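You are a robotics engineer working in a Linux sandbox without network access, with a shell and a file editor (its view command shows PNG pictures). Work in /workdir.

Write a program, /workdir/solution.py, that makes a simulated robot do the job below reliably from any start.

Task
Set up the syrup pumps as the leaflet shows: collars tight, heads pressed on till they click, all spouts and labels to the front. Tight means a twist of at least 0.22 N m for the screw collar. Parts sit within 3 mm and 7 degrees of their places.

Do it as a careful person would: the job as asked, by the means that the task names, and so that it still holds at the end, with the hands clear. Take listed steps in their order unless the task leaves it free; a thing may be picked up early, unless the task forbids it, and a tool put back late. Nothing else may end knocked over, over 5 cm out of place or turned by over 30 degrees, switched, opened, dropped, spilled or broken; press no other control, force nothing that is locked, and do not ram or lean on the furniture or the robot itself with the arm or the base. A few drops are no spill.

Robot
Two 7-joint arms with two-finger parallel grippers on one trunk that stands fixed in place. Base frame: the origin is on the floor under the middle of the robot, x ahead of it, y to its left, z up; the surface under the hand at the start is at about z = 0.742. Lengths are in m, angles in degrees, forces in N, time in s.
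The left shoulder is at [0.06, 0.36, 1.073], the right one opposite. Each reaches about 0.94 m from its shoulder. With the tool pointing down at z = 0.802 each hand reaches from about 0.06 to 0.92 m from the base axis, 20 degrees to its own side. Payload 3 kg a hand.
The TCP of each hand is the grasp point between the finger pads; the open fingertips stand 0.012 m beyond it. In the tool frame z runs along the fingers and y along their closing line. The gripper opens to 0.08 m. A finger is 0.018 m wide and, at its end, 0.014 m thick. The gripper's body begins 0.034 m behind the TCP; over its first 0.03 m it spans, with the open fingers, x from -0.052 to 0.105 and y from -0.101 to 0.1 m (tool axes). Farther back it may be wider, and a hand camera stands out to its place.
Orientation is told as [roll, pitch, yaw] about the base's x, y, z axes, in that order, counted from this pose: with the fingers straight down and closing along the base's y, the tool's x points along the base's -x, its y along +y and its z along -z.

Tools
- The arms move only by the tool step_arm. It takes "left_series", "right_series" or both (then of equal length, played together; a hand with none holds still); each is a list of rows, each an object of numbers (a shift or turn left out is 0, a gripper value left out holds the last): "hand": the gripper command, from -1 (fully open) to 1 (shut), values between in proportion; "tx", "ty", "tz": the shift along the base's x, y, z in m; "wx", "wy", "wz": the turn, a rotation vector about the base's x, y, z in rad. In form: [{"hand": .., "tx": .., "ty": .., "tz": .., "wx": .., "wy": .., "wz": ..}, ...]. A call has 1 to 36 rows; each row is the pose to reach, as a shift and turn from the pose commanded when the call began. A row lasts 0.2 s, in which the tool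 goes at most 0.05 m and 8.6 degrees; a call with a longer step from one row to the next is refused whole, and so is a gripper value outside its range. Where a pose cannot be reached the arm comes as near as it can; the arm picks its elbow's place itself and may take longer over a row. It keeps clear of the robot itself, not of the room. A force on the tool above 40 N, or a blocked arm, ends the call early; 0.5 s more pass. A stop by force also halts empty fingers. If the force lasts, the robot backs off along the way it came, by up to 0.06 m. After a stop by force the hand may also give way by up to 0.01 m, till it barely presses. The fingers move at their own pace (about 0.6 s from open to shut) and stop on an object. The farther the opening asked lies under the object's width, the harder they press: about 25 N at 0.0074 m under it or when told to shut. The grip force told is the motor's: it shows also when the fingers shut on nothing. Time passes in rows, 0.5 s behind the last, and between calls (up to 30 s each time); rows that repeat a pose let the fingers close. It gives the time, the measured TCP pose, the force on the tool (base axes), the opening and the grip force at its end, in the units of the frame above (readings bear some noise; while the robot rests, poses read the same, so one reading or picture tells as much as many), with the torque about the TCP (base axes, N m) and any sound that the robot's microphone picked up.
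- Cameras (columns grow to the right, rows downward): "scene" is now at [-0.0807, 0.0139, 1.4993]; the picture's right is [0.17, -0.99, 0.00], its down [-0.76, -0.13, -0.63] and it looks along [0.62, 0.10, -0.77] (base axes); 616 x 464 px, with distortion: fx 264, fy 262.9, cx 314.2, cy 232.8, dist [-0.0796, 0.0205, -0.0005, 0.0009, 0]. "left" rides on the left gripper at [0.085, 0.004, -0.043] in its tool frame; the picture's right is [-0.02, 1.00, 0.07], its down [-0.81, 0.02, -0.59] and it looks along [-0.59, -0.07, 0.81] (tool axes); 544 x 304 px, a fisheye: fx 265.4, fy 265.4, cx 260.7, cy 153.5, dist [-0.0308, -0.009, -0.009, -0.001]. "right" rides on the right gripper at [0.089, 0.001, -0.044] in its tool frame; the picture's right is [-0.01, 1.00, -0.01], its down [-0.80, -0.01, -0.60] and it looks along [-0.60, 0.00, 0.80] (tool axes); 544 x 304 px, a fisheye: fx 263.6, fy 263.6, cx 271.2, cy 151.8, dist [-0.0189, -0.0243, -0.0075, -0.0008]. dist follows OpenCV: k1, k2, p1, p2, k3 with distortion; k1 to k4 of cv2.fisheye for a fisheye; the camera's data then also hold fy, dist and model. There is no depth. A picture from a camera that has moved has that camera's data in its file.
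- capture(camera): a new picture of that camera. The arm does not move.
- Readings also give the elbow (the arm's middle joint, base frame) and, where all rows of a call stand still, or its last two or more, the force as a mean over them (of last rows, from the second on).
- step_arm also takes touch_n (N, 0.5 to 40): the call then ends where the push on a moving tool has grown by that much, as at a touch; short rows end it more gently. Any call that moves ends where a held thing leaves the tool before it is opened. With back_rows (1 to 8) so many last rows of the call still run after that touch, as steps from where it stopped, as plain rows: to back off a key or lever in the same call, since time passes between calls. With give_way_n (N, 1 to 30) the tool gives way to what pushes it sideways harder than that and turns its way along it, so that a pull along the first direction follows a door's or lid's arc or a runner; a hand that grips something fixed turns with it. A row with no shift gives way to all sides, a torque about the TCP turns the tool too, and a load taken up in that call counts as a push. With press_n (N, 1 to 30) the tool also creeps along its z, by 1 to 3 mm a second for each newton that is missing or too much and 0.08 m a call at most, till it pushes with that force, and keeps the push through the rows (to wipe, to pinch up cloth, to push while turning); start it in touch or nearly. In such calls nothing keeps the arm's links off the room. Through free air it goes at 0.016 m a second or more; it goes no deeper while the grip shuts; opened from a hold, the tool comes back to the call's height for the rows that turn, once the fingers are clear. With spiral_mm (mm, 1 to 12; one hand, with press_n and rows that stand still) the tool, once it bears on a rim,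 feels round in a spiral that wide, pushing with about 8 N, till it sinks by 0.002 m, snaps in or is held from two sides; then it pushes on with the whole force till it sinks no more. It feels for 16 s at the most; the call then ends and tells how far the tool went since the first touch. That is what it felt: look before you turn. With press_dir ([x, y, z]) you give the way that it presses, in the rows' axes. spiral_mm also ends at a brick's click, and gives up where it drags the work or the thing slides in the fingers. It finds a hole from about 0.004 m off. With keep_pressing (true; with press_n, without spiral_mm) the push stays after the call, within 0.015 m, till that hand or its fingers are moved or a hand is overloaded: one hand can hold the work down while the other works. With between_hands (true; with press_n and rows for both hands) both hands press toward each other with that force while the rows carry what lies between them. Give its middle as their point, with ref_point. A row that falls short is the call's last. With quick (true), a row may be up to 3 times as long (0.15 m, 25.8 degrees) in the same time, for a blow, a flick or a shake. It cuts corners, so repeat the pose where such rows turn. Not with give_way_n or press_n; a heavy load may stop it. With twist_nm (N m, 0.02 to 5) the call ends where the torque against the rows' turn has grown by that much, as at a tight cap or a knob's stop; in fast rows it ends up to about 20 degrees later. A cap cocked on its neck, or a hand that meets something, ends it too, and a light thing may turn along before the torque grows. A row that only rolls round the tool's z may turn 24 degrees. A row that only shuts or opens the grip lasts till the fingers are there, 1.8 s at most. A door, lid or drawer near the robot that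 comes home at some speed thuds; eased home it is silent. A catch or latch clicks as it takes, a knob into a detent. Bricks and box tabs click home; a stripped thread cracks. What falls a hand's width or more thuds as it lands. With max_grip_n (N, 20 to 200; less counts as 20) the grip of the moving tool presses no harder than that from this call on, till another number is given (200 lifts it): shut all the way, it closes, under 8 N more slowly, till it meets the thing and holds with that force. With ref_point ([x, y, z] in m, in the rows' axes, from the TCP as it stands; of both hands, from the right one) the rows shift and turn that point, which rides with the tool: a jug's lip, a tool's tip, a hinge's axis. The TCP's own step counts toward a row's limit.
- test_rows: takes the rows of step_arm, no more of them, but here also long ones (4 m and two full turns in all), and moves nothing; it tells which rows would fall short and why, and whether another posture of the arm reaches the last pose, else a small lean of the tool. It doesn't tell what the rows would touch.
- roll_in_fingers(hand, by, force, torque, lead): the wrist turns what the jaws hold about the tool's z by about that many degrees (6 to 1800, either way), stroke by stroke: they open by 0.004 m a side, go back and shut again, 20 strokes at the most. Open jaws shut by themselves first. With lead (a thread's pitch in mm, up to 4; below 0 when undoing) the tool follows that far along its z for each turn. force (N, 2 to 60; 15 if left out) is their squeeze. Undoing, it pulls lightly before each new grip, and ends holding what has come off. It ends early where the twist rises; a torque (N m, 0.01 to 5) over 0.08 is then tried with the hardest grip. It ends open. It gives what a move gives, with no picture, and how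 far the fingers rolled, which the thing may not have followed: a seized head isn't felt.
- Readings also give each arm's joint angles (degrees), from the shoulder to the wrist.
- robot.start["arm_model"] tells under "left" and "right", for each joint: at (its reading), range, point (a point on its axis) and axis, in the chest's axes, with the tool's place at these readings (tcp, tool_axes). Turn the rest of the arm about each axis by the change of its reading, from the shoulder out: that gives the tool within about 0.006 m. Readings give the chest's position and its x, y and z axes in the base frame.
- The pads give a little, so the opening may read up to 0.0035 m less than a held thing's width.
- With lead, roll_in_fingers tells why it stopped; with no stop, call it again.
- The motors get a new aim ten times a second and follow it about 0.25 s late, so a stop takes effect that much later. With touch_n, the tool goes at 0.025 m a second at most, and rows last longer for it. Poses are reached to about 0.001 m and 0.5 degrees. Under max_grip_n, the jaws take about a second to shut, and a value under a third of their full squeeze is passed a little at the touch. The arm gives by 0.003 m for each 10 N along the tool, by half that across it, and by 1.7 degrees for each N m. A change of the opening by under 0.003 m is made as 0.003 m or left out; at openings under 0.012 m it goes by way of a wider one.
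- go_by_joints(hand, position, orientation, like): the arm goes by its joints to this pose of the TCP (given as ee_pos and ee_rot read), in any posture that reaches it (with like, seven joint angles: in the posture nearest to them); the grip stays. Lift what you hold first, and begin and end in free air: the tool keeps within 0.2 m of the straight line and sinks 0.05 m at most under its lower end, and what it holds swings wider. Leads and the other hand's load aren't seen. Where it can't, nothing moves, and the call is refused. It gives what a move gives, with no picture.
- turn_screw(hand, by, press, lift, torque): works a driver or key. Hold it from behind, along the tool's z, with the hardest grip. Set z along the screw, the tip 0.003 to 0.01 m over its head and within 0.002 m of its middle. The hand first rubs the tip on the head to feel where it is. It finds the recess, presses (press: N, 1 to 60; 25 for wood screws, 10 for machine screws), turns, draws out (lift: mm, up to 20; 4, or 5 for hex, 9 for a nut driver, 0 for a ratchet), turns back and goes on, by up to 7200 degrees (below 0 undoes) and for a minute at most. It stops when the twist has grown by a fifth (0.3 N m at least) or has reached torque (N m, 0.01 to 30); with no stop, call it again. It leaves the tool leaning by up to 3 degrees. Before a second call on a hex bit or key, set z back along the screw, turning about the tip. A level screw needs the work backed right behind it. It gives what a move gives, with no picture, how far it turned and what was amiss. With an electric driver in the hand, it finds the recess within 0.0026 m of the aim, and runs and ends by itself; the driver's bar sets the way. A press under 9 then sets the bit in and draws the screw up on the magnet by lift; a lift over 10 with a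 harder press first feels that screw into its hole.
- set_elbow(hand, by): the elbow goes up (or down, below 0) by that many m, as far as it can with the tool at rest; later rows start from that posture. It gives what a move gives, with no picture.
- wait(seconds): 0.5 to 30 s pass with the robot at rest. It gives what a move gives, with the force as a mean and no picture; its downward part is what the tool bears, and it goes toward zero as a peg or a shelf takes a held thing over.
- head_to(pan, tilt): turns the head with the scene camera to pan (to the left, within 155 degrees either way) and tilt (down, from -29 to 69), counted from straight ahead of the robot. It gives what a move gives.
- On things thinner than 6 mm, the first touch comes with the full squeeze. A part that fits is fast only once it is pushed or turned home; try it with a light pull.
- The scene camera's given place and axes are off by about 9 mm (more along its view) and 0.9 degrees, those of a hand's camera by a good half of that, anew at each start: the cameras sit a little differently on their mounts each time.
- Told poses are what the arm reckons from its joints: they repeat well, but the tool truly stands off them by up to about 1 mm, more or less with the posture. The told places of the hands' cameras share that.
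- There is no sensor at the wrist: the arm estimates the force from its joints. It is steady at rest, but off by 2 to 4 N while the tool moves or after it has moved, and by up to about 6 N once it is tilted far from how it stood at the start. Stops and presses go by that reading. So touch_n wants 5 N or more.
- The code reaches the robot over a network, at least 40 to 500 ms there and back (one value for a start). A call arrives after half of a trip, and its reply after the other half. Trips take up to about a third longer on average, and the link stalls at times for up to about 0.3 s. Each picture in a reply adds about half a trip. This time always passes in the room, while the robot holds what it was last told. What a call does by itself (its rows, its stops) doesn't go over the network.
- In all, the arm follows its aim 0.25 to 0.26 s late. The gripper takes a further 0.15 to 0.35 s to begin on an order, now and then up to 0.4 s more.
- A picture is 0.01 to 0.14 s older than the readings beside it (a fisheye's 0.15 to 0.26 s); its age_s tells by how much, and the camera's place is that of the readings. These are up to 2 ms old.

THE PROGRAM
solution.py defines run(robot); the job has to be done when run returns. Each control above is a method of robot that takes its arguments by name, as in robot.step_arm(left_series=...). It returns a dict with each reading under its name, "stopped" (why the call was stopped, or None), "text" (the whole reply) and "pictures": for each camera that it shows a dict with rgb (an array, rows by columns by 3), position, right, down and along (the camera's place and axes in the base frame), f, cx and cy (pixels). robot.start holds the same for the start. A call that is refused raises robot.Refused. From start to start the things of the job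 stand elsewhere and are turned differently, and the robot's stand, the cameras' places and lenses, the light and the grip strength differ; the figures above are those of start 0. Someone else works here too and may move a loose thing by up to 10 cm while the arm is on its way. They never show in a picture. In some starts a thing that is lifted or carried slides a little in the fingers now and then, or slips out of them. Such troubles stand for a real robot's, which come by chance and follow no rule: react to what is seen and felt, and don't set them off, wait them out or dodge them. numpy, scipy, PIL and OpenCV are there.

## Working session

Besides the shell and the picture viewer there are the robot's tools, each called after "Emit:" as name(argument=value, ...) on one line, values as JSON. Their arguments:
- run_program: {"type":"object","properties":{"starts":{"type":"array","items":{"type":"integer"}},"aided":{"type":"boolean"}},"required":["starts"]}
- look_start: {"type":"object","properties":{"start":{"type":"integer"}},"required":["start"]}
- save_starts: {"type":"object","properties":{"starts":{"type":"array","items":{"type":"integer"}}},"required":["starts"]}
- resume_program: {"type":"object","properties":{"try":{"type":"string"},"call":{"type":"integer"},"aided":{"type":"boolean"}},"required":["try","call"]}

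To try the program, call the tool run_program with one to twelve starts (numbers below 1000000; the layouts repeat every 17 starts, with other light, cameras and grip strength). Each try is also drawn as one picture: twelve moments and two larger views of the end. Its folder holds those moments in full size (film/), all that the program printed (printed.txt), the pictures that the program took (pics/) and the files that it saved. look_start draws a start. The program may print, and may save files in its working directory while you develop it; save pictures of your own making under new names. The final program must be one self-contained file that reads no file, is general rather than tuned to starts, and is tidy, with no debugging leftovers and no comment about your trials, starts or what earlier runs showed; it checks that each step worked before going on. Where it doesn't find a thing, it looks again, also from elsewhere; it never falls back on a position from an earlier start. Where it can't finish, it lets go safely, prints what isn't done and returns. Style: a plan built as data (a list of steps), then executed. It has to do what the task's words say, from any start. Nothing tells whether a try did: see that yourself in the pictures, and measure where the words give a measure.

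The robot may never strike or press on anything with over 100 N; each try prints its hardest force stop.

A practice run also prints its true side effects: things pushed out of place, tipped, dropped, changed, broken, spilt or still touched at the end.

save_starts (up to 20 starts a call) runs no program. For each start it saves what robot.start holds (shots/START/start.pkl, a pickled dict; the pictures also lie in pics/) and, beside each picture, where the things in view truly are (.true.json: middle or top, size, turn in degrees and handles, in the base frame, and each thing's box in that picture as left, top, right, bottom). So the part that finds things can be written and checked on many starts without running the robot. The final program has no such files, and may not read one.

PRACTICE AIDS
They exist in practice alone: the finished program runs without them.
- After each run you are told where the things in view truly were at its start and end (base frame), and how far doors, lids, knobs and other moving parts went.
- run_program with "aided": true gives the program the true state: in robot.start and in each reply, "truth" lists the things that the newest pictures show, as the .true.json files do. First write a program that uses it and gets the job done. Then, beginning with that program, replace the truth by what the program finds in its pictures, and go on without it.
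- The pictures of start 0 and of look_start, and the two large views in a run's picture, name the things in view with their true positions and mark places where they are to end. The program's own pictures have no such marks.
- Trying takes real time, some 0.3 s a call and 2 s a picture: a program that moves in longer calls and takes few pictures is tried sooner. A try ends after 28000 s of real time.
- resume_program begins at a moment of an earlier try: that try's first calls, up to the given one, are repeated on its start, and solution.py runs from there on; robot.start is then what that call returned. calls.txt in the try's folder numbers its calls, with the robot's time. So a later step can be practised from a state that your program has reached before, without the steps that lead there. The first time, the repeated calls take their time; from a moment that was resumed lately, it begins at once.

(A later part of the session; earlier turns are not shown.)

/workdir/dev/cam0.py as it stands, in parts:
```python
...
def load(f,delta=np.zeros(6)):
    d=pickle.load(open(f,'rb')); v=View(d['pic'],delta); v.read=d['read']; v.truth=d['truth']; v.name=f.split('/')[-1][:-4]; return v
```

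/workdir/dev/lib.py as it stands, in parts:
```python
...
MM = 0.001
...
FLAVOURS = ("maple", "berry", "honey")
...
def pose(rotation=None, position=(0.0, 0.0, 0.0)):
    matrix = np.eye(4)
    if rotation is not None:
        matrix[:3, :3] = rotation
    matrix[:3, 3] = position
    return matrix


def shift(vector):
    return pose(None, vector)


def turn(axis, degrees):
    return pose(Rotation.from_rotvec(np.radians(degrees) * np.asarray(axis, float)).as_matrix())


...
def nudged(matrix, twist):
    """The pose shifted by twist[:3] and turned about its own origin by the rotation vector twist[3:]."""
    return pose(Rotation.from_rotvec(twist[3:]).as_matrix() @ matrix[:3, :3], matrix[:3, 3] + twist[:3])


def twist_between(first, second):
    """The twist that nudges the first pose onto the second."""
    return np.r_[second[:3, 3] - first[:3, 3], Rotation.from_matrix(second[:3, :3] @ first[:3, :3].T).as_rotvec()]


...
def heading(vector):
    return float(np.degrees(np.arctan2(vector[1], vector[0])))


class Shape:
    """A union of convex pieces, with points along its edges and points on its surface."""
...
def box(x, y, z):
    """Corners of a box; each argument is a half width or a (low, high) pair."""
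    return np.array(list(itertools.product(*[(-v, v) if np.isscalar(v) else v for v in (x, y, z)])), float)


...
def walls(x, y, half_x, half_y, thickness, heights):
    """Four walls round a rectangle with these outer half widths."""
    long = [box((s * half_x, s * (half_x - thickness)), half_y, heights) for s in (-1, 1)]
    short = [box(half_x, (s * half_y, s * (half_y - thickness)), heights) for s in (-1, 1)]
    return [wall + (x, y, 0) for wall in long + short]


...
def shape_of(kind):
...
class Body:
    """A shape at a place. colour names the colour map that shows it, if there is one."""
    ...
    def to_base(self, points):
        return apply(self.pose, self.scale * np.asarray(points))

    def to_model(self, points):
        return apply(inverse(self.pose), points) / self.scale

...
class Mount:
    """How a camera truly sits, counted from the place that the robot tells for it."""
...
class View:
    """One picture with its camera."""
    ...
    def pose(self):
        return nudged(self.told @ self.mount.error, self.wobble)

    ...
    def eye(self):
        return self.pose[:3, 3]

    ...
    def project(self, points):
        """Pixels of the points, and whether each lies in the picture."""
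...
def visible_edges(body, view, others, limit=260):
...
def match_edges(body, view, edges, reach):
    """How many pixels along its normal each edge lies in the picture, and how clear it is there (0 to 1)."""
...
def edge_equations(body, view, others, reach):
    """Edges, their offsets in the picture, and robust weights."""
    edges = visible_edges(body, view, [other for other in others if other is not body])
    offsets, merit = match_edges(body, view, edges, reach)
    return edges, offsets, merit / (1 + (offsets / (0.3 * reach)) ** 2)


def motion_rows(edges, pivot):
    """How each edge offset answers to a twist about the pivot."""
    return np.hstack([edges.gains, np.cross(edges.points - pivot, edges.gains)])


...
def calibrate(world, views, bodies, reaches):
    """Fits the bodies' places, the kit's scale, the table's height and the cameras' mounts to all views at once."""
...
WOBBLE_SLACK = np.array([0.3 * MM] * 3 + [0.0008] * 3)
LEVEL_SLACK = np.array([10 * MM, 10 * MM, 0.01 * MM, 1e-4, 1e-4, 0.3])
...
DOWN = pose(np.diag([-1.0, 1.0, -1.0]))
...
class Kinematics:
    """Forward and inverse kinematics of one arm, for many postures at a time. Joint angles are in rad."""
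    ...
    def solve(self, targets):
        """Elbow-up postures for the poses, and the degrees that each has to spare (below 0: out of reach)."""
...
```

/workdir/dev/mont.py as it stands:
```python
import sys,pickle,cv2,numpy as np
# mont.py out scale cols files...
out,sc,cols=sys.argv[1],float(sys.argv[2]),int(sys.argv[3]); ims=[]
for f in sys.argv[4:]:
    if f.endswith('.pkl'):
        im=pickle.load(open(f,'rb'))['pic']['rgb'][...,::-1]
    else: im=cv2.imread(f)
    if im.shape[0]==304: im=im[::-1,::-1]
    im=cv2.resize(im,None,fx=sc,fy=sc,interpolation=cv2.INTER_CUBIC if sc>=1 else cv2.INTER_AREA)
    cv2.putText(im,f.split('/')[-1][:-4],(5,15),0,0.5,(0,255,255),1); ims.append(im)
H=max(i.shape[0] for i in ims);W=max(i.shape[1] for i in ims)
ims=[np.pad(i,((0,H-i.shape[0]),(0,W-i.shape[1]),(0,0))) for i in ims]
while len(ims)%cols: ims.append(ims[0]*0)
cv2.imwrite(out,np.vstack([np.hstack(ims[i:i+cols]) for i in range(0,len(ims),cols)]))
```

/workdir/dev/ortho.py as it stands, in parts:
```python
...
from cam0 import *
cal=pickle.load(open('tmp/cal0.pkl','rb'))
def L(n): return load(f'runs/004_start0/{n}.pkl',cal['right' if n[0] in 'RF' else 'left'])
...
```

Emit:
run_program(starts=[34,35,36,23,24,25,26,27,28,29,30,31], aided=true)

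```text
start 34: the program ran to its end; ended at 69 s after 38 calls; force stops 0; side effects: none; picture: runs/007_start34/film.png
truly, at the start (base frame, m): drip trough middle [0.466, 0.083, 0.751], turned -119.0 degrees; maple plate middle [0.507, -0.333, 0.766], turned 76.0 degrees; maple bottle middle [0.527, 0.37, 0.801], turned -88.0 degrees; pump stem middle [0.644, -0.171, 0.826], turned 5.0 degrees; berry plate middle [0.526, -0.257, 0.766], turned -104.0 degrees; berry bottle middle [0.514, 0.239, 0.801], turned -85.0 degrees; pump stem middle [0.627, -0.227, 0.826], turned -154.0 degrees; honey plate middle [0.546, -0.181, 0.766], turned -104.0 degrees; honey bottle middle [0.623, 0.523, 0.801], turned -78.0 degrees; pump stem middle [0.61, -0.283, 0.826], turned 8.0 degrees; screw collar middle [0.458, -0.074, 0.752], turned -87.0 degrees; pump head middle [0.688, 0.386, 0.767], turned -88.0 degrees; screw collar middle [0.399, -0.149, 0.752], turned -126.0 degrees; pump head middle [0.673, 0.308, 0.767], turned -94.0 degrees; screw collar middle [0.433, -0.249, 0.752], turned 97.0 degrees; pump head middle [0.718, 0.191, 0.755], turned 97.0 degrees
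truly, at the end (base frame, m): drip trough middle [0.466, 0.083, 0.751], turned -119.0 degrees; maple plate middle [0.507, -0.333, 0.766], turned 76.0 degrees; maple bottle middle [0.527, 0.37, 0.801], turned -88.0 degrees; pump stem middle [0.644, -0.171, 0.826], turned 5.0 degrees; berry plate middle [0.526, -0.257, 0.766], turned -104.0 degrees; berry bottle middle [0.514, 0.239, 0.801], turned -85.0 degrees; pump stem middle [0.627, -0.227, 0.826], turned -154.0 degrees; honey plate middle [0.546, -0.181, 0.766], turned -104.0 degrees; honey bottle middle [0.623, 0.523, 0.801], turned -78.0 degrees; pump stem middle [0.61, -0.283, 0.826], turned 8.0 degrees; screw collar middle [0.458, -0.074, 0.752], turned -87.0 degrees; pump head middle [0.688, 0.386, 0.767], turned -88.0 degrees; screw collar middle [0.399, -0.149, 0.752], turned -126.0 degrees; pump head middle [0.673, 0.308, 0.767], turned -94.0 degrees; screw collar middle [0.433, -0.249, 0.752], turned 97.0 degrees; pump head middle [0.718, 0.191, 0.755], turned 97.0 degrees

start 35: the program ran to its end; ended at 65 s after 38 calls; force stops 0; side effects: none; picture: runs/007_start35/film.png
truly, at the start (base frame, m): drip trough middle [0.554, 0.156, 0.754], turned 100.0 degrees; maple plate middle [0.64, -0.046, 0.768], turned 83.0 degrees; maple bottle middle [0.569, 0.35, 0.802], turned -22.0 degrees; pump stem middle [0.89, -0.058, 0.826], turned -59.0 degrees; berry plate middle [0.631, -0.114, 0.768], turned 83.0 degrees; berry bottle middle [0.656, 0.63, 0.802], turned 116.0 degrees; pump stem middle [0.865, -0.108, 0.826], turned -149.0 degrees; honey plate middle [0.622, -0.187, 0.768], turned 81.0 degrees; honey bottle middle [0.533, 0.597, 0.802], turned 30.0 degrees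; pump stem middle [0.84, -0.159, 0.826], turned 2.0 degrees; screw collar middle [0.565, -0.014, 0.755], turned -90.0 degrees; pump head middle [0.7, 0.538, 0.77], turned -112.0 degrees; screw collar middle [0.55, -0.085, 0.755], turned -101.0 degrees; pump head middle [0.665, 0.476, 0.77], turned -114.0 degrees; screw collar middle [0.563, -0.146, 0.755], turned -79.0 degrees; pump head middle [0.799, 0.324, 0.757], turned 31.0 degrees
truly, at the end (base frame, m): drip trough middle [0.554, 0.156, 0.754], turned 100.0 degrees; maple plate middle [0.64, -0.046, 0.768], turned 83.0 degrees; maple bottle middle [0.569, 0.35, 0.802], turned -22.0 degrees; pump stem middle [0.89, -0.058, 0.826], turned -59.0 degrees; berry plate middle [0.631, -0.114, 0.768], turned 83.0 degrees; berry bottle middle [0.656, 0.63, 0.802], turned 116.0 degrees; pump stem middle [0.865, -0.108, 0.826], turned -149.0 degrees; honey plate middle [0.622, -0.187, 0.768], turned 81.0 degrees; honey bottle middle [0.533, 0.597, 0.802], turned 30.0 degrees; pump stem middle [0.84, -0.159, 0.826], turned 2.0 degrees; screw collar middle [0.565, -0.014, 0.755], turned -90.0 degrees; pump head middle [0.7, 0.538, 0.77], turned -112.0 degrees; screw collar middle [0.55, -0.085, 0.755], turned -101.0 degrees; pump head middle [0.665, 0.476, 0.77], turned -114.0 degrees; screw collar middle [0.563, -0.146, 0.755], turned -79.0 degrees; pump head middle [0.799, 0.324, 0.757], turned 31.0 degrees
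right 75 8 None [2.42000e-02 4.54409e+01]
right 155 2 None [8.860000e-02 1.233015e+02]

start 36: the program ran to its end; ended at 61 s after 38 calls; force stops 0; side effects: none; picture: runs/007_start36/film.png
truly, at the start (base frame, m): drip trough middle [0.429, 0.032, 0.756], turned 100.0 degrees; maple plate middle [0.555, -0.253, 0.771], turned 101.0 degrees; maple bottle middle [0.338, 0.355, 0.808], turned -158.0 degrees; pump stem middle [0.778, -0.068, 0.833], turned -157.0 degrees; berry plate middle [0.568, -0.322, 0.771], turned -79.0 degrees; berry bottle middle [0.415, 0.232, 0.808], turned 152.0 degrees; pump stem middle [0.76, -0.126, 0.833], turned 141.0 degrees; honey plate middle [0.54, -0.174, 0.771], turned -79.0 degrees; honey bottle middle [0.347, 0.174, 0.808], turned -64.0 degrees; pump stem middle [0.742, -0.183, 0.833], turned -118.0 degrees; screw collar middle [0.453, -0.117, 0.757], turned -179.0 degrees; pump head middle [0.568, 0.465, 0.76], turned -127.0 degrees; screw collar middle [0.408, -0.2, 0.757], turned -125.0 degrees; pump head middle [0.628, 0.368, 0.771], turned 63.0 degrees; screw collar middle [0.429, -0.391, 0.757], turned 106.0 degrees; pump head middle [0.54, 0.309, 0.771], turned -119.0 degrees
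truly, at the end (base frame, m): drip trough middle [0.429, 0.032, 0.756], turned 100.0 degrees; maple plate middle [0.555, -0.253, 0.771], turned 101.0 degrees; maple bottle middle [0.338, 0.355, 0.808], turned -158.0 degrees; pump stem middle [0.778, -0.068, 0.833], turned -157.0 degrees; berry plate middle [0.568, -0.322, 0.771], turned -79.0 degrees; berry bottle middle [0.415, 0.232, 0.808], turned 152.0 degrees; pump stem middle [0.76, -0.126, 0.833], turned 141.0 degrees; honey plate middle [0.54, -0.174, 0.771], turned -79.0 degrees; honey bottle middle [0.347, 0.174, 0.808], turned -64.0 degrees; pump stem middle [0.742, -0.183, 0.833], turned -118.0 degrees; screw collar middle [0.453, -0.117, 0.757], turned -179.0 degrees; pump head middle [0.568, 0.465, 0.76], turned -127.0 degrees; screw collar middle [0.408, -0.2, 0.757], turned -125.0 degrees; pump head middle [0.628, 0.368, 0.771], turned 63.0 degrees; screw collar middle [0.429, -0.391, 0.757], turned 106.0 degrees; pump head middle [0.54, 0.309, 0.771], turned -119.0 degrees

start 23: the program ran to its end; ended at 60 s after 38 calls; force stops 0; side effects: none; picture: runs/007_start23/film.png
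truly, at the start (base frame, m): drip trough middle [0.403, 0.048, 0.749], turned -95.0 degrees; maple plate middle [0.44, -0.395, 0.762], turned 91.0 degrees; maple bottle middle [0.513, 0.22, 0.795], turned 96.0 degrees; pump stem middle [0.59, -0.214, 0.818], turned 34.0 degrees; berry plate middle [0.438, -0.25, 0.762], turned 89.0 degrees; berry bottle middle [0.591, 0.343, 0.795], turned 66.0 degrees; pump stem middle [0.582, -0.268, 0.818], turned -126.0 degrees; honey plate middle [0.439, -0.322, 0.762], turned 91.0 degrees; honey bottle middle [0.409, 0.217, 0.795], turned 25.0 degrees; pump stem middle [0.575, -0.321, 0.818], turned -161.0 degrees; screw collar middle [0.365, -0.103, 0.75], turned -126.0 degrees; pump head middle [0.704, 0.406, 0.752], turned -176.0 degrees; screw collar middle [0.365, -0.219, 0.75], turned 29.0 degrees; pump head middle [0.718, 0.298, 0.763], turned 82.0 degrees; screw collar middle [0.351, -0.349, 0.75], turned -124.0 degrees; pump head middle [0.632, 0.168, 0.752], turned -115.0 degrees
truly, at the end (base frame, m): drip trough middle [0.403, 0.048, 0.749], turned -95.0 degrees; maple plate middle [0.44, -0.395, 0.762], turned 91.0 degrees; maple bottle middle [0.513, 0.22, 0.795], turned 96.0 degrees; pump stem middle [0.59, -0.214, 0.818], turned 34.0 degrees; berry plate middle [0.438, -0.25, 0.762], turned 89.0 degrees; berry bottle middle [0.591, 0.343, 0.795], turned 66.0 degrees; pump stem middle [0.582, -0.268, 0.818], turned -126.0 degrees; honey plate middle [0.439, -0.322, 0.762], turned 91.0 degrees; honey bottle middle [0.409, 0.217, 0.795], turned 25.0 degrees; pump stem middle [0.575, -0.321, 0.818], turned -161.0 degrees; screw collar middle [0.365, -0.103, 0.75], turned -126.0 degrees; pump head middle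 [0.704, 0.406, 0.752], turned -176.0 degrees; screw collar middle [0.365, -0.219, 0.75], turned 29.0 degrees; pump head middle [0.718, 0.298, 0.763], turned 82.0 degrees; screw collar middle [0.351, -0.349, 0.75], turned -124.0 degrees; pump head middle [0.632, 0.168, 0.752], turned -115.0 degrees

start 24: the program ran to its end; ended at 62 s after 38 calls; force stops 0; side effects: none; picture: runs/007_start24/film.png
truly, at the start (base frame, m): drip trough middle [0.508, -0.015, 0.744], turned -107.0 degrees; maple plate middle [0.582, -0.485, 0.757], turned 107.0 degrees; maple bottle middle [0.773, 0.386, 0.79], turned -158.0 degrees; pump stem middle [0.817, -0.285, 0.812], turned 146.0 degrees; berry plate middle [0.541, -0.348, 0.757], turned 107.0 degrees; berry bottle middle [0.644, 0.105, 0.79], turned 54.0 degrees; pump stem middle [0.783, -0.327, 0.812], turned -55.0 degrees; honey plate middle [0.562, -0.417, 0.757], turned 107.0 degrees; honey bottle middle [0.623, 0.2, 0.79], turned -43.0 degrees; pump stem middle [0.749, -0.368, 0.812], turned 136.0 degrees; screw collar middle [0.492, -0.186, 0.745], turned -87.0 degrees; pump head middle [0.848, 0.208, 0.747], turned 63.0 degrees; screw collar middle [0.453, -0.303, 0.745], turned -144.0 degrees; pump head middle [0.793, 0.125, 0.759], turned -115.0 degrees; screw collar middle [0.395, -0.421, 0.745], turned 50.0 degrees; pump head middle [0.736, 0.075, 0.76], turned -82.0 degrees
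truly, at the end (base frame, m): drip trough middle [0.508, -0.015, 0.744], turned -107.0 degrees; maple plate middle [0.582, -0.485, 0.757], turned 107.0 degrees; maple bottle middle [0.773, 0.386, 0.79], turned -158.0 degrees; pump stem middle [0.817, -0.285, 0.812], turned 146.0 degrees; berry plate middle [0.541, -0.348, 0.757], turned 107.0 degrees; berry bottle middle [0.644, 0.105, 0.79], turned 54.0 degrees; pump stem middle [0.783, -0.327, 0.812], turned -55.0 degrees; honey plate middle [0.562, -0.417, 0.757], turned 107.0 degrees; honey bottle middle [0.623, 0.2, 0.79], turned -43.0 degrees; pump stem middle [0.749, -0.368, 0.812], turned 136.0 degrees; screw collar middle [0.492, -0.186, 0.745], turned -87.0 degrees; pump head middle [0.848, 0.208, 0.747], turned 63.0 degrees; screw collar middle [0.453, -0.303, 0.745], turned -144.0 degrees; pump head middle [0.793, 0.125, 0.759], turned -115.0 degrees; screw collar middle [0.395, -0.421, 0.745], turned 50.0 degrees; pump head middle [0.736, 0.075, 0.76], turned -82.0 degrees

start 25: the program ran to its end; ended at 63 s after 38 calls; force stops 0; side effects: none; picture: runs/007_start25/film.png
truly, at the start (base frame, m): drip trough middle [0.465, 0.091, 0.757], turned 80.0 degrees; maple plate middle [0.57, -0.237, 0.771], turned 98.0 degrees; maple bottle middle [0.515, 0.264, 0.805], turned 30.0 degrees; pump stem middle [0.74, -0.258, 0.827], turned -114.0 degrees; berry plate middle [0.581, -0.31, 0.771], turned -81.0 degrees; berry bottle middle [0.551, 0.461, 0.805], turned 97.0 degrees; pump stem middle [0.71, -0.305, 0.827], turned 148.0 degrees; honey plate middle [0.591, -0.384, 0.771], turned 98.0 degrees; honey bottle middle [0.595, 0.346, 0.805], turned -103.0 degrees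; pump stem middle [0.681, -0.352, 0.827], turned -141.0 degrees; screw collar middle [0.48, -0.125, 0.758], turned -49.0 degrees; pump head middle [0.749, 0.425, 0.761], turned 99.0 degrees; screw collar middle [0.492, -0.247, 0.758], turned -47.0 degrees; pump head middle [0.671, 0.316, 0.761], turned -162.0 degrees; screw collar middle [0.478, -0.349, 0.758], turned -39.0 degrees; pump head middle [0.69, 0.157, 0.761], turned 37.0 degrees
truly, at the end (base frame, m): drip trough middle [0.465, 0.091, 0.757], turned 80.0 degrees; maple plate middle [0.57, -0.237, 0.771], turned 98.0 degrees; maple bottle middle [0.515, 0.264, 0.805], turned 30.0 degrees; pump stem middle [0.74, -0.258, 0.827], turned -114.0 degrees; berry plate middle [0.581, -0.31, 0.771], turned -81.0 degrees; berry bottle middle [0.551, 0.461, 0.805], turned 97.0 degrees; pump stem middle [0.71, -0.305, 0.827], turned 148.0 degrees; honey plate middle [0.591, -0.384, 0.771], turned 98.0 degrees; honey bottle middle [0.595, 0.346, 0.805], turned -103.0 degrees; pump stem middle [0.681, -0.352, 0.827], turned -141.0 degrees; screw collar middle [0.48, -0.125, 0.758], turned -49.0 degrees; pump head middle [0.749, 0.425, 0.761], turned 99.0 degrees; screw collar middle [0.492, -0.247, 0.758], turned -47.0 degrees; pump head middle [0.671, 0.316, 0.761], turned -162.0 degrees; screw collar middle [0.478, -0.349, 0.758], turned -39.0 degrees; pump head middle [0.69, 0.157, 0.761], turned 37.0 degrees

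start 26: the program ran to its end; ended at 68 s after 38 calls; force stops 0; side effects: none; picture: runs/007_start26/film.png
truly, at the start (base frame, m): drip trough middle [0.379, 0.037, 0.744], turned -94.0 degrees; maple plate middle [0.596, -0.214, 0.758], turned -112.0 degrees; maple bottle middle [0.315, 0.352, 0.792], turned -84.0 degrees; pump stem middle [0.791, -0.089, 0.816], turned 114.0 degrees; berry plate middle [0.625, -0.144, 0.758], turned 68.0 degrees; berry bottle middle [0.35, 0.213, 0.792], turned -26.0 degrees; pump stem middle [0.768, -0.141, 0.816], turned 33.0 degrees; honey plate middle [0.567, -0.284, 0.758], turned -112.0 degrees; honey bottle middle [0.45, 0.363, 0.792], turned 106.0 degrees; pump stem middle [0.745, -0.193, 0.816], turned 152.0 degrees; screw collar middle [0.395, -0.129, 0.745], turned -125.0 degrees; pump head middle [0.537, 0.514, 0.747], turned 69.0 degrees; screw collar middle [0.394, -0.225, 0.745], turned 21.0 degrees; pump head middle [0.598, 0.396, 0.759], turned 130.0 degrees; screw collar middle [0.469, -0.373, 0.745], turned -103.0 degrees; pump head middle [0.565, 0.327, 0.753], turned -90.0 degrees
truly, at the end (base frame, m): drip trough middle [0.379, 0.037, 0.744], turned -94.0 degrees; maple plate middle [0.596, -0.214, 0.758], turned -112.0 degrees; maple bottle middle [0.315, 0.352, 0.792], turned -84.0 degrees; pump stem middle [0.791, -0.089, 0.816], turned 114.0 degrees; berry plate middle [0.625, -0.144, 0.758], turned 68.0 degrees; berry bottle middle [0.35, 0.213, 0.792], turned -26.0 degrees; pump stem middle [0.768, -0.141, 0.816], turned 33.0 degrees; honey plate middle [0.567, -0.284, 0.758], turned -112.0 degrees; honey bottle middle [0.45, 0.363, 0.792], turned 106.0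 degrees; pump stem middle [0.745, -0.193, 0.816], turned 152.0 degrees; screw collar middle [0.395, -0.129, 0.745], turned -125.0 degrees; pump head middle [0.537, 0.514, 0.747], turned 69.0 degrees; screw collar middle [0.394, -0.225, 0.745], turned 21.0 degrees; pump head middle [0.598, 0.396, 0.759], turned 130.0 degrees; screw collar middle [0.469, -0.373, 0.745], turned -103.0 degrees; pump head middle [0.565, 0.327, 0.753], turned -90.0 degrees

start 27: the program ran to its end; ended at 60 s after 38 calls; force stops 0; side effects: none; picture: runs/007_start27/film.png
truly, at the start (base frame, m): drip trough middle [0.413, 0.187, 0.745], turned -78.0 degrees; maple plate middle [0.543, -0.142, 0.758], turned 86.0 degrees; maple bottle middle [0.419, 0.442, 0.791], turned -8.0 degrees; pump stem middle [0.659, 0.144, 0.814], turned 2.0 degrees; berry plate middle [0.548, -0.07, 0.758], turned 86.0 degrees; berry bottle middle [0.413, 0.69, 0.791], turned -63.0 degrees; pump stem middle [0.647, 0.091, 0.814], turned 73.0 degrees; honey plate middle [0.554, 0.003, 0.758], turned 86.0 degrees; honey bottle middle [0.329, 0.362, 0.791], turned 44.0 degrees; pump stem middle [0.636, 0.038, 0.814], turned -105.0 degrees; screw collar middle [0.361, 0.091, 0.746], turned -9.0 degrees; pump head middle [0.555, 0.597, 0.761], turned -74.0 degrees; screw collar middle [0.43, -0.001, 0.746], turned -80.0 degrees; pump head middle [0.578, 0.529, 0.761], turned -119.0 degrees; screw collar middle [0.446, -0.143, 0.746], turned 93.0 degrees; pump head middle [0.599, 0.406, 0.748], turned -20.0 degrees
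truly, at the end (base frame, m): drip trough middle [0.413, 0.187, 0.745], turned -78.0 degrees; maple plate middle [0.543, -0.142, 0.758], turned 86.0 degrees; maple bottle middle [0.419, 0.442, 0.791], turned -8.0 degrees; pump stem middle [0.659, 0.144, 0.814], turned 2.0 degrees; berry plate middle [0.548, -0.07, 0.758], turned 86.0 degrees; berry bottle middle [0.413, 0.69, 0.791], turned -63.0 degrees; pump stem middle [0.647, 0.091, 0.814], turned 73.0 degrees; honey plate middle [0.554, 0.003, 0.758], turned 86.0 degrees; honey bottle middle [0.329, 0.362, 0.791], turned 44.0 degrees; pump stem middle [0.636, 0.038, 0.814], turned -105.0 degrees; screw collar middle [0.361, 0.091, 0.746], turned -9.0 degrees; pump head middle [0.555, 0.597, 0.761], turned -74.0 degrees; screw collar middle [0.43, -0.001, 0.746], turned -80.0 degrees; pump head middle [0.578, 0.529, 0.761], turned -119.0 degrees; screw collar middle [0.446, -0.143, 0.746], turned 93.0 degrees; pump head middle [0.599, 0.406, 0.748], turned -20.0 degrees

start 28: the program ran to its end; ended at 64 s after 38 calls; force stops 0; side effects: none; picture: runs/007_start28/film.png
truly, at the start (base frame, m): drip trough middle [0.501, 0.092, 0.749], turned 88.0 degrees; maple plate middle [0.567, -0.257, 0.763], turned -85.0 degrees; maple bottle middle [0.484, 0.347, 0.798], turned -52.0 degrees; pump stem middle [0.775, -0.145, 0.822], turned 83.0 degrees; berry plate middle [0.561, -0.193, 0.763], turned 97.0 degrees; berry bottle middle [0.556, 0.525, 0.798], turned 118.0 degrees; pump stem middle [0.745, -0.194, 0.822], turned -53.0 degrees; honey plate middle [0.574, -0.333, 0.763], turned -85.0 degrees; honey bottle middle [0.514, 0.25, 0.798], turned 87.0 degrees; pump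 stem middle [0.714, -0.242, 0.822], turned -71.0 degrees; screw collar middle [0.47, -0.132, 0.75], turned -26.0 degrees; pump head middle [0.672, 0.485, 0.764], turned -136.0 degrees; screw collar middle [0.456, -0.212, 0.75], turned -174.0 degrees; pump head middle [0.673, 0.38, 0.764], turned -43.0 degrees; screw collar middle [0.478, -0.3, 0.75], turned 24.0 degrees; pump head middle [0.709, 0.293, 0.764], turned 49.0 degrees
truly, at the end (base frame, m): drip trough middle [0.501, 0.092, 0.749], turned 88.0 degrees; maple plate middle [0.567, -0.257, 0.763], turned -85.0 degrees; maple bottle middle [0.484, 0.347, 0.798], turned -52.0 degrees; pump stem middle [0.775, -0.145, 0.822], turned 83.0 degrees; berry plate middle [0.561, -0.193, 0.763], turned 97.0 degrees; berry bottle middle [0.556, 0.525, 0.798], turned 118.0 degrees; pump stem middle [0.745, -0.194, 0.822], turned -53.0 degrees; honey plate middle [0.574, -0.333, 0.763], turned -85.0 degrees; honey bottle middle [0.514, 0.25, 0.798], turned 87.0 degrees; pump stem middle [0.714, -0.242, 0.822], turned -71.0 degrees; screw collar middle [0.47, -0.132, 0.75], turned -26.0 degrees; pump head middle [0.672, 0.485, 0.764], turned -136.0 degrees; screw collar middle [0.456, -0.212, 0.75], turned -174.0 degrees; pump head middle [0.673, 0.38, 0.764], turned -43.0 degrees; screw collar middle [0.478, -0.3, 0.75], turned 24.0 degrees; pump head middle [0.709, 0.293, 0.764], turned 49.0 degrees

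start 29: the program ran to its end; ended at 67 s after 38 calls; force stops 0; side effects: none; picture: runs/007_start29/film.png
truly, at the start (base frame, m): drip trough middle [0.377, 0.119, 0.742], turned 112.0 degrees; maple plate middle [0.555, -0.178, 0.757], turned 97.0 degrees; maple bottle middle [0.345, 0.438, 0.793], turned 177.0 degrees; pump stem middle [0.669, -0.073, 0.818], turned 51.0 degrees; berry plate middle [0.545, -0.098, 0.757], turned 97.0 degrees; berry bottle middle [0.33, 0.289, 0.793], turned 117.0 degrees; pump stem middle [0.707, -0.12, 0.818], turned 65.0 degrees; honey plate middle [0.565, -0.258, 0.757], turned 97.0 degrees; honey bottle middle [0.426, 0.338, 0.793], turned -177.0 degrees; pump stem middle [0.745, -0.166, 0.818], turned -18.0 degrees; screw collar middle [0.423, -0.084, 0.743], turned -35.0 degrees; pump head middle [0.519, 0.53, 0.758], turned 156.0 degrees; screw collar middle [0.436, -0.145, 0.743], turned -66.0 degrees; pump head middle [0.513, 0.429, 0.755], turned -70.0 degrees; screw collar middle [0.462, -0.277, 0.743], turned -155.0 degrees; pump head middle [0.575, 0.315, 0.746], turned -50.0 degrees
truly, at the end (base frame, m): drip trough middle [0.377, 0.119, 0.742], turned 112.0 degrees; maple plate middle [0.555, -0.178, 0.757], turned 97.0 degrees; maple bottle middle [0.345, 0.438, 0.793], turned 177.0 degrees; pump stem middle [0.669, -0.073, 0.818], turned 51.0 degrees; berry plate middle [0.545, -0.098, 0.757], turned 97.0 degrees; berry bottle middle [0.33, 0.289, 0.793], turned 117.0 degrees; pump stem middle [0.707, -0.12, 0.818], turned 65.0 degrees; honey plate middle [0.565, -0.258, 0.757], turned 97.0 degrees; honey bottle middle [0.426, 0.338, 0.793], turned -177.0 degrees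; pump stem middle [0.745, -0.166, 0.818], turned -18.0 degrees; screw collar middle [0.423, -0.084, 0.743], turned -35.0 degrees; pump head middle [0.519, 0.53, 0.758], turned 156.0 degrees; screw collar middle [0.436, -0.145, 0.743], turned -66.0 degrees; pump head middle [0.513, 0.429, 0.755], turned -70.0 degrees; screw collar middle [0.462, -0.277, 0.743], turned -155.0 degrees; pump head middle [0.575, 0.315, 0.746], turned -50.0 degrees
left -15 0 None [0.0021 0.5   ]

start 30: the program ran to its end; ended at 64 s after 38 calls; force stops 0; side effects: none; picture: runs/007_start30/film.png
truly, at the start (base frame, m): drip trough middle [0.424, 0.173, 0.741], turned -111.0 degrees; maple plate middle [0.565, -0.128, 0.754], turned 100.0 degrees; maple bottle middle [0.365, 0.418, 0.786], turned -46.0 degrees; pump stem middle [0.705, -0.115, 0.808], turned 41.0 degrees; berry plate middle [0.586, -0.267, 0.754], turned 99.0 degrees; berry bottle middle [0.497, 0.549, 0.786], turned 104.0 degrees; pump stem middle [0.7, -0.167, 0.808], turned 106.0 degrees; honey plate middle [0.576, -0.197, 0.754], turned 99.0 degrees; honey bottle middle [0.678, 0.126, 0.786], turned 86.0 degrees; pump stem middle [0.694, -0.22, 0.808], turned 113.0 degrees; screw collar middle [0.443, -0.025, 0.742], turned 114.0 degrees; pump head middle [0.6, 0.4, 0.747], turned -8.0 degrees; screw collar middle [0.459, -0.125, 0.742], turned 177.0 degrees; pump head middle [0.592, 0.345, 0.755], turned -48.0 degrees; screw collar middle [0.503, -0.18, 0.742], turned -88.0 degrees; pump head middle [0.572, 0.273, 0.755], turned -113.0 degrees
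truly, at the end (base frame, m): drip trough middle [0.424, 0.173, 0.741], turned -111.0 degrees; maple plate middle [0.565, -0.128, 0.754], turned 100.0 degrees; maple bottle middle [0.365, 0.418, 0.786], turned -46.0 degrees; pump stem middle [0.705, -0.115, 0.808], turned 41.0 degrees; berry plate middle [0.586, -0.267, 0.754], turned 99.0 degrees; berry bottle middle [0.497, 0.549, 0.786], turned 104.0 degrees; pump stem middle [0.7, -0.167, 0.808], turned 106.0 degrees; honey plate middle [0.576, -0.197, 0.754], turned 99.0 degrees; honey bottle middle [0.678, 0.126, 0.786], turned 86.0 degrees; pump stem middle [0.694, -0.22, 0.808], turned 113.0 degrees; screw collar middle [0.443, -0.025, 0.742], turned 114.0 degrees; pump head middle [0.6, 0.4, 0.747], turned -8.0 degrees; screw collar middle [0.459, -0.125, 0.742], turned 177.0 degrees; pump head middle [0.592, 0.345, 0.755], turned -48.0 degrees; screw collar middle [0.503, -0.18, 0.742], turned -88.0 degrees; pump head middle [0.572, 0.273, 0.755], turned -113.0 degrees

start 31: the program ran to its end; ended at 68 s after 38 calls; force stops 0; side effects: none; picture: runs/007_start31/film.png
truly, at the start (base frame, m): drip trough middle [0.487, 0.162, 0.75], turned -63.0 degrees; maple plate middle [0.691, -0.183, 0.764], turned 83.0 degrees; maple bottle middle [0.576, 0.475, 0.798], turned -7.0 degrees; pump stem middle [0.823, -0.036, 0.821], turned -28.0 degrees; berry plate middle [0.7, -0.109, 0.764], turned 83.0 degrees; berry bottle middle [0.514, 0.365, 0.798], turned 15.0 degrees; pump stem middle [0.819, -0.092, 0.821], turned -49.0 degrees; honey plate middle [0.709, -0.035, 0.764], turned 83.0 degrees; honey bottle middle [0.446, 0.428, 0.798], turned 103.0 degrees; pump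 stem middle [0.814, -0.148, 0.821], turned 86.0 degrees; screw collar middle [0.518, 0.005, 0.751], turned -21.0 degrees; pump head middle [0.578, 0.59, 0.753], turned -108.0 degrees; screw collar middle [0.614, -0.12, 0.751], turned -170.0 degrees; pump head middle [0.685, 0.519, 0.765], turned 129.0 degrees; screw collar middle [0.689, -0.283, 0.751], turned 167.0 degrees; pump head middle [0.717, 0.383, 0.751], turned 73.0 degrees
truly, at the end (base frame, m): drip trough middle [0.487, 0.162, 0.75], turned -63.0 degrees; maple plate middle [0.691, -0.183, 0.764], turned 83.0 degrees; maple bottle middle [0.576, 0.475, 0.798], turned -7.0 degrees; pump stem middle [0.823, -0.036, 0.821], turned -28.0 degrees; berry plate middle [0.7, -0.109, 0.764], turned 83.0 degrees; berry bottle middle [0.514, 0.365, 0.798], turned 15.0 degrees; pump stem middle [0.819, -0.092, 0.821], turned -49.0 degrees; honey plate middle [0.709, -0.035, 0.764], turned 83.0 degrees; honey bottle middle [0.446, 0.428, 0.798], turned 103.0 degrees; pump stem middle [0.814, -0.148, 0.821], turned 86.0 degrees; screw collar middle [0.518, 0.005, 0.751], turned -21.0 degrees; pump head middle [0.578, 0.59, 0.753], turned -108.0 degrees; screw collar middle [0.614, -0.12, 0.751], turned -170.0 degrees; pump head middle [0.685, 0.519, 0.765], turned 129.0 degrees; screw collar middle [0.689, -0.283, 0.751], turned 167.0 degrees; pump head middle [0.717, 0.383, 0.751], turned 73.0 degrees
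right 75 4 None [2.72000e-02 4.52939e+01]
right 155 0 None [8.400000e-02 1.236696e+02]
```

```bash
cd /workdir
python3 - <<'E'
import pickle
for s in(35,31):
  d=pickle.load(open(f'/workdir/runs/007_start{s}/survey.pkl','rb'))
  for e in d[11:15]: r=e['read'];print(r['right_ee_pos'],r['right_ee_rot'],r['right_joint angles'])
E
python3 dev/mont.py tmp/a.png 0.8 4 $(for s in 34 35 36 23 24 25 26 27 28 29 30 31; do ls runs/007_start$s/pics/*left.png | sed -n 4p; done)
```

```text
[0.6256, 0.1521, 0.9669] [0.1, 11.9, -29.9] [30.5, 52.1, 16.4, 55.6, -1.7, 77.3, 71.5]
[0.6029, 0.1389, 0.9436] [0.0, 17.2, 29.8] [37.4, 70.5, 17.5, 23.1, -12.1, 104.1, 14.8]
[0.6024, 0.1389, 0.9448] [0.0, 17.2, 31.7] [37.3, 69.5, 17.4, 24.8, -12.4, 103.5, 13.1]
[0.7451, -0.1172, 1.0739] [0.3, 18.0, 165.4] [-3.8, 27.7, 31.5, 87.9, -30.5, 56.9, -127.9]
[0.5905, 0.1977, 0.9563] [0.0, 11.9, -30.0] [33.2, 54.2, 19.8, 54.3, -4.5, 76.2, 76.7]
[0.5791, 0.1637, 0.9354] [0.0, 17.7, 29.9] [38.7, 68.3, 18.0, 28.6, -11.5, 101.2, 17.6]
[0.5794, 0.1624, 0.935] [-0.1, 17.7, 31.3] [38.9, 68.7, 18.2, 27.8, -12.1, 101.8, 16.2]
[0.7538, -0.1112, 1.0642] [0.1, 18.1, 165.1] [2.2, 28.8, 24.7, 86.1, -27.7, 55.6, -129.0]
```

View /workdir/tmp/a.png

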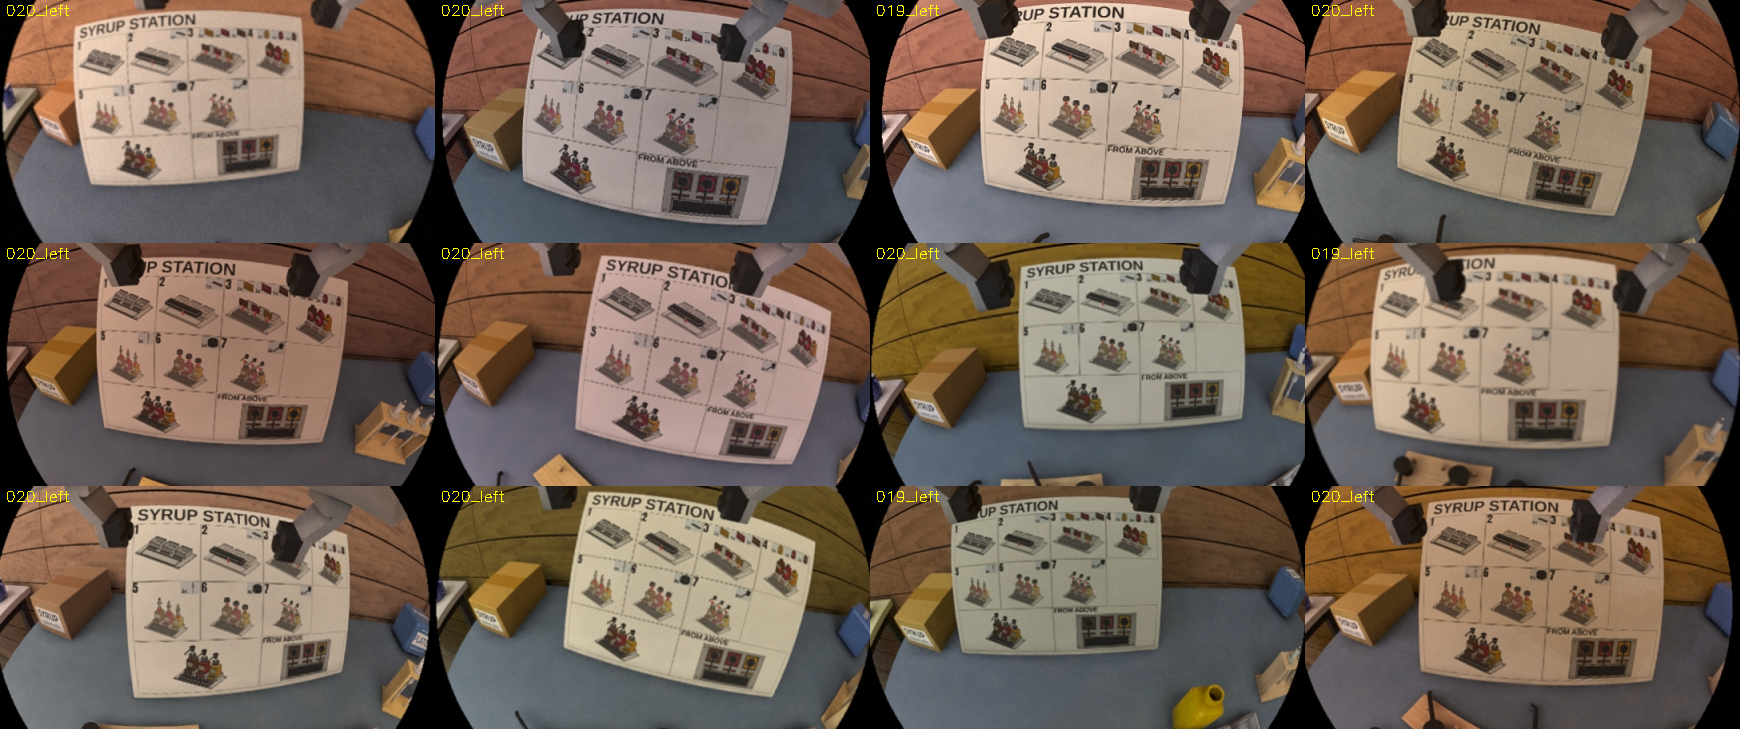

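```bash
cd /workdir
cat > dev/tools.py <<'E'
import sys,pickle,time,glob,json; sys.path.insert(0,'/workdir/dev')
import lib
from lib import *
np.set_printoptions(suppress=True,linewidth=200)
def overlay(v,bodies,sc=2,others=None,reach=None,crop=None,flip=True):
    im=cv2.resize(np.clip(v.image,0,255).astype(np.uint8)[...,::-1],None,fx=sc,fy=sc,interpolation=cv2.INTER_CUBIC)
    for b in bodies:
        e=visible_edges(b,v,[o for o in (others or bodies) if o is not b],limit=2000)
        for p in e.pixels: cv2.circle(im,tuple(np.int32(((p+.5)*sc-.5)*16)),10,(0,255,0),-1,cv2.LINE_AA,4)
        if reach:
            o,m=match_edges(b,v,e,reach)
            for p,w in zip(e.pixels+e.normals*o[:,None],m):
                if w>.3: cv2.circle(im,tuple(np.int32(((p+.5)*sc-.5)*16)),8,(0,0,255),-1,cv2.LINE_AA,4)
    if crop:
        c=v.project(bodies[0].middle)[0]*sc; im=cv2.getRectSubPix(im,(crop[0],crop[1]),(float(round(np.clip(c[0],0,im.shape[1]-1))),float(round(np.clip(c[1],0,im.shape[0]-1)))))
    return np.ascontiguousarray(im[::-1,::-1] if flip and v.fisheye else im)
def grid(ims,cols,out):
    H=max(i.shape[0] for i in ims);W=max(i.shape[1] for i in ims)
    ims=[np.pad(i,((0,H-i.shape[0]),(0,W-i.shape[1]),(0,0))) for i in ims]
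    while len(ims)%cols: ims.append(ims[0]*0)
    cv2.imwrite(out,np.vstack([np.hstack(ims[i:i+cols]) for i in range(0,len(ims),cols)]))
def truth_bodies(truth):
    s=[t['size'][0]/.22 for t in truth if 'trough' in t['name']]+[t['size'][2]/.155 for t in truth if 'stem' in t['name']][:1]; s=np.mean(s); out=[]
    for t in truth:
        a,k=t['name'].split(); sh=shape_of(k); R=turn(Z,t['yaw']+(90 if k!='plate' else 90))
        b=Body(k,sh,shift(t['centre'])@R@shift(-s*sh.middle),s,a if a in FLAVOURS else 'white' if k=='stem' else 'dark'); b.tilt=t['tilt']; out.append(b)
    return out
E
cat > tmp/rackfit.py <<'E'
import sys; sys.path.insert(0,'dev')
from tools import *
cal=pickle.load(open('tmp/cal0.pkl','rb'))
M={h:Mount(nudged(pose(),cal[h]),True) for h in cal}; V=[]
for f in sorted(glob.glob('runs/004_start0/[RL]_*.pkl')):
    n=f.split('/')[-1]
    if not any(k in n for k in('rack','slot','pocket','trough')): continue
    d=pickle.load(open(f,'rb')); h='right' if n[0]=='R' else 'left'; r=d['read']
    v=View(d['pic'],M[h],pose(Rotation.from_euler('xyz',r[h+'_ee_rot'],degrees=True).as_matrix(),r[h+'_ee_pos'])@DOWN,.08); v.name=n; V.append(v)
P=dict(bx=83,by=141,FL=6,px=42,ph=33,pw=3,pt=39,pitch=84.5,sx=-10,shx=6.5,shy=30,sw=2.5,st=18,tx=-50.5,thx=31,thy=115,tw=3,tt=11)
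def mk(P):
    g=type('g',(),P); pieces=[box(g.bx,g.by,(0,g.FL)),*walls(g.tx,0,g.thx,g.thy,g.tw,(g.FL-1,g.tt))]
    for y in(-g.pitch,0,g.pitch): pieces+=walls(g.px,y,g.ph,g.ph,g.pw,(g.FL-1,g.pt))+walls(g.sx,y,g.shx,g.shy,g.sw,(g.FL-1,g.st))
    return Shape(pieces,4.)
from scipy.spatial import cKDTree
b=Body('rack',mk(P),shift((.6072,.0327,.742))@turn(Z,-9.35)); K=list(P); n=len(K)
for reach in(3,3,2.5,2,2,2,2,1.5,1.5,1.5,1.5,1.5,1.5,1.5):
    b.shape=mk(P); tree=cKDTree(b.shape.edge_points); D=[]
    for k in K:
        s2=mk({**P,k:P[k]+.002}); dd,i=cKDTree(s2.edge_points).query(b.shape.edge_points); D.append(np.where(dd[:,None]<1e-5,(s2.edge_points[i]-b.shape.edge_points)/.002,0))
    D=np.array(D)@b.pose[:3,:3].T
    N=n+18+6*len(V); A=np.zeros((N,N));g=np.zeros(N); A[range(n),range(n)]=1; A[range(n,n+6),range(n,n+6)]=1/LEVEL_SLACK**2; A[range(n+6,n+18),range(n+6,n+18)]=1
    res=[]
    for j,v in enumerate(V):
        e,o,w=edge_equations(b,v,[],reach); idx=tree.query(b.to_model(e.points))[1]; cam=-motion_rows(e,v.eye)
        rows=np.column_stack([np.einsum('kni,ni->nk',D[:,idx],e.gains),motion_rows(e,b.pose[:3,3]),cam@np.kron(np.eye(2),v.told[:3,:3]),cam])
        wv=n+18+6*j+np.arange(6); wh=np.r_[np.arange(n+6),n+6+6*(v.mount is M['left'])+np.arange(6),wv]
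        A[np.ix_(wh,wh)]+=.25*rows.T@(rows*w[:,None]); g[wh]+=.25*rows.T@(o*w); A[wv,wv]+=1/WOBBLE_SLACK**2; g[wv]-=v.wobble/WOBBLE_SLACK**2; res.append(w.mean())
    st=np.linalg.solve(A,g)
    for i,k in enumerate(K): P[k]+=st[i]
    b.pose=nudged(b.pose,st[n:n+6]); M['right'].error=nudged(M['right'].error,st[n+6:n+12]); M['left'].error=nudged(M['left'].error,st[n+12:n+18])
    for j,v in enumerate(V): v.wobble=v.wobble+st[n+18+6*j:][:6]
print(np.mean(res),{k:round(float(x),2) for k,x in P.items()}); print(b.pose[:3,3],heading(b.pose[:3,0]),b.to_base([P['px']*MM,0,0]))
sc=np.array([1e3]*3+[57.3]*3)
for h in M: print(h,(twist_between(pose(),M[h].error)*sc).round(2))
print('wobble',(np.std([v.wobble for v in V],0)*sc).round(3))
pickle.dump({h:twist_between(pose(),M[h].error) for h in M},open('tmp/cal1.pkl','wb'))
grid([overlay(v,[b],2.5,crop=(900,620)) for v in V if v.name[:-4] in('R_slot0','R_rack4','L_rack3','R_rack3')],2,'tmp/a.png')
E
time python3 tmp/rackfit.py
```

```text
0.41620205653469183 {'bx': 82.7, 'by': 140.68, 'FL': 4.97, 'px': 42.37, 'ph': 33.39, 'pw': 2.75, 'pt': 37.62, 'pitch': 83.7, 'sx': -9.08, 'shx': 6.49, 'shy': 30.05, 'sw': 2.4, 'st': 18.35, 'tx': -50.79, 'thx': 31.02, 'thy': 115.81, 'tw': 3.53, 'tt': 10.08}
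[0.60676893 0.03311809 0.7420001 ] -9.22699637018795 [0.64858594 0.02632499 0.7420033 ]
right [ 1.61  5.47  5.45  0.13  0.05 -0.21]
left [-3.09 -1.79  0.26 -0.22  0.13 -0.73]
wobble [0.123 0.087 0.056 0.007 0.012 0.007]
real	0m14.443s
user	0m27.663s
sys	0m0.797s
```

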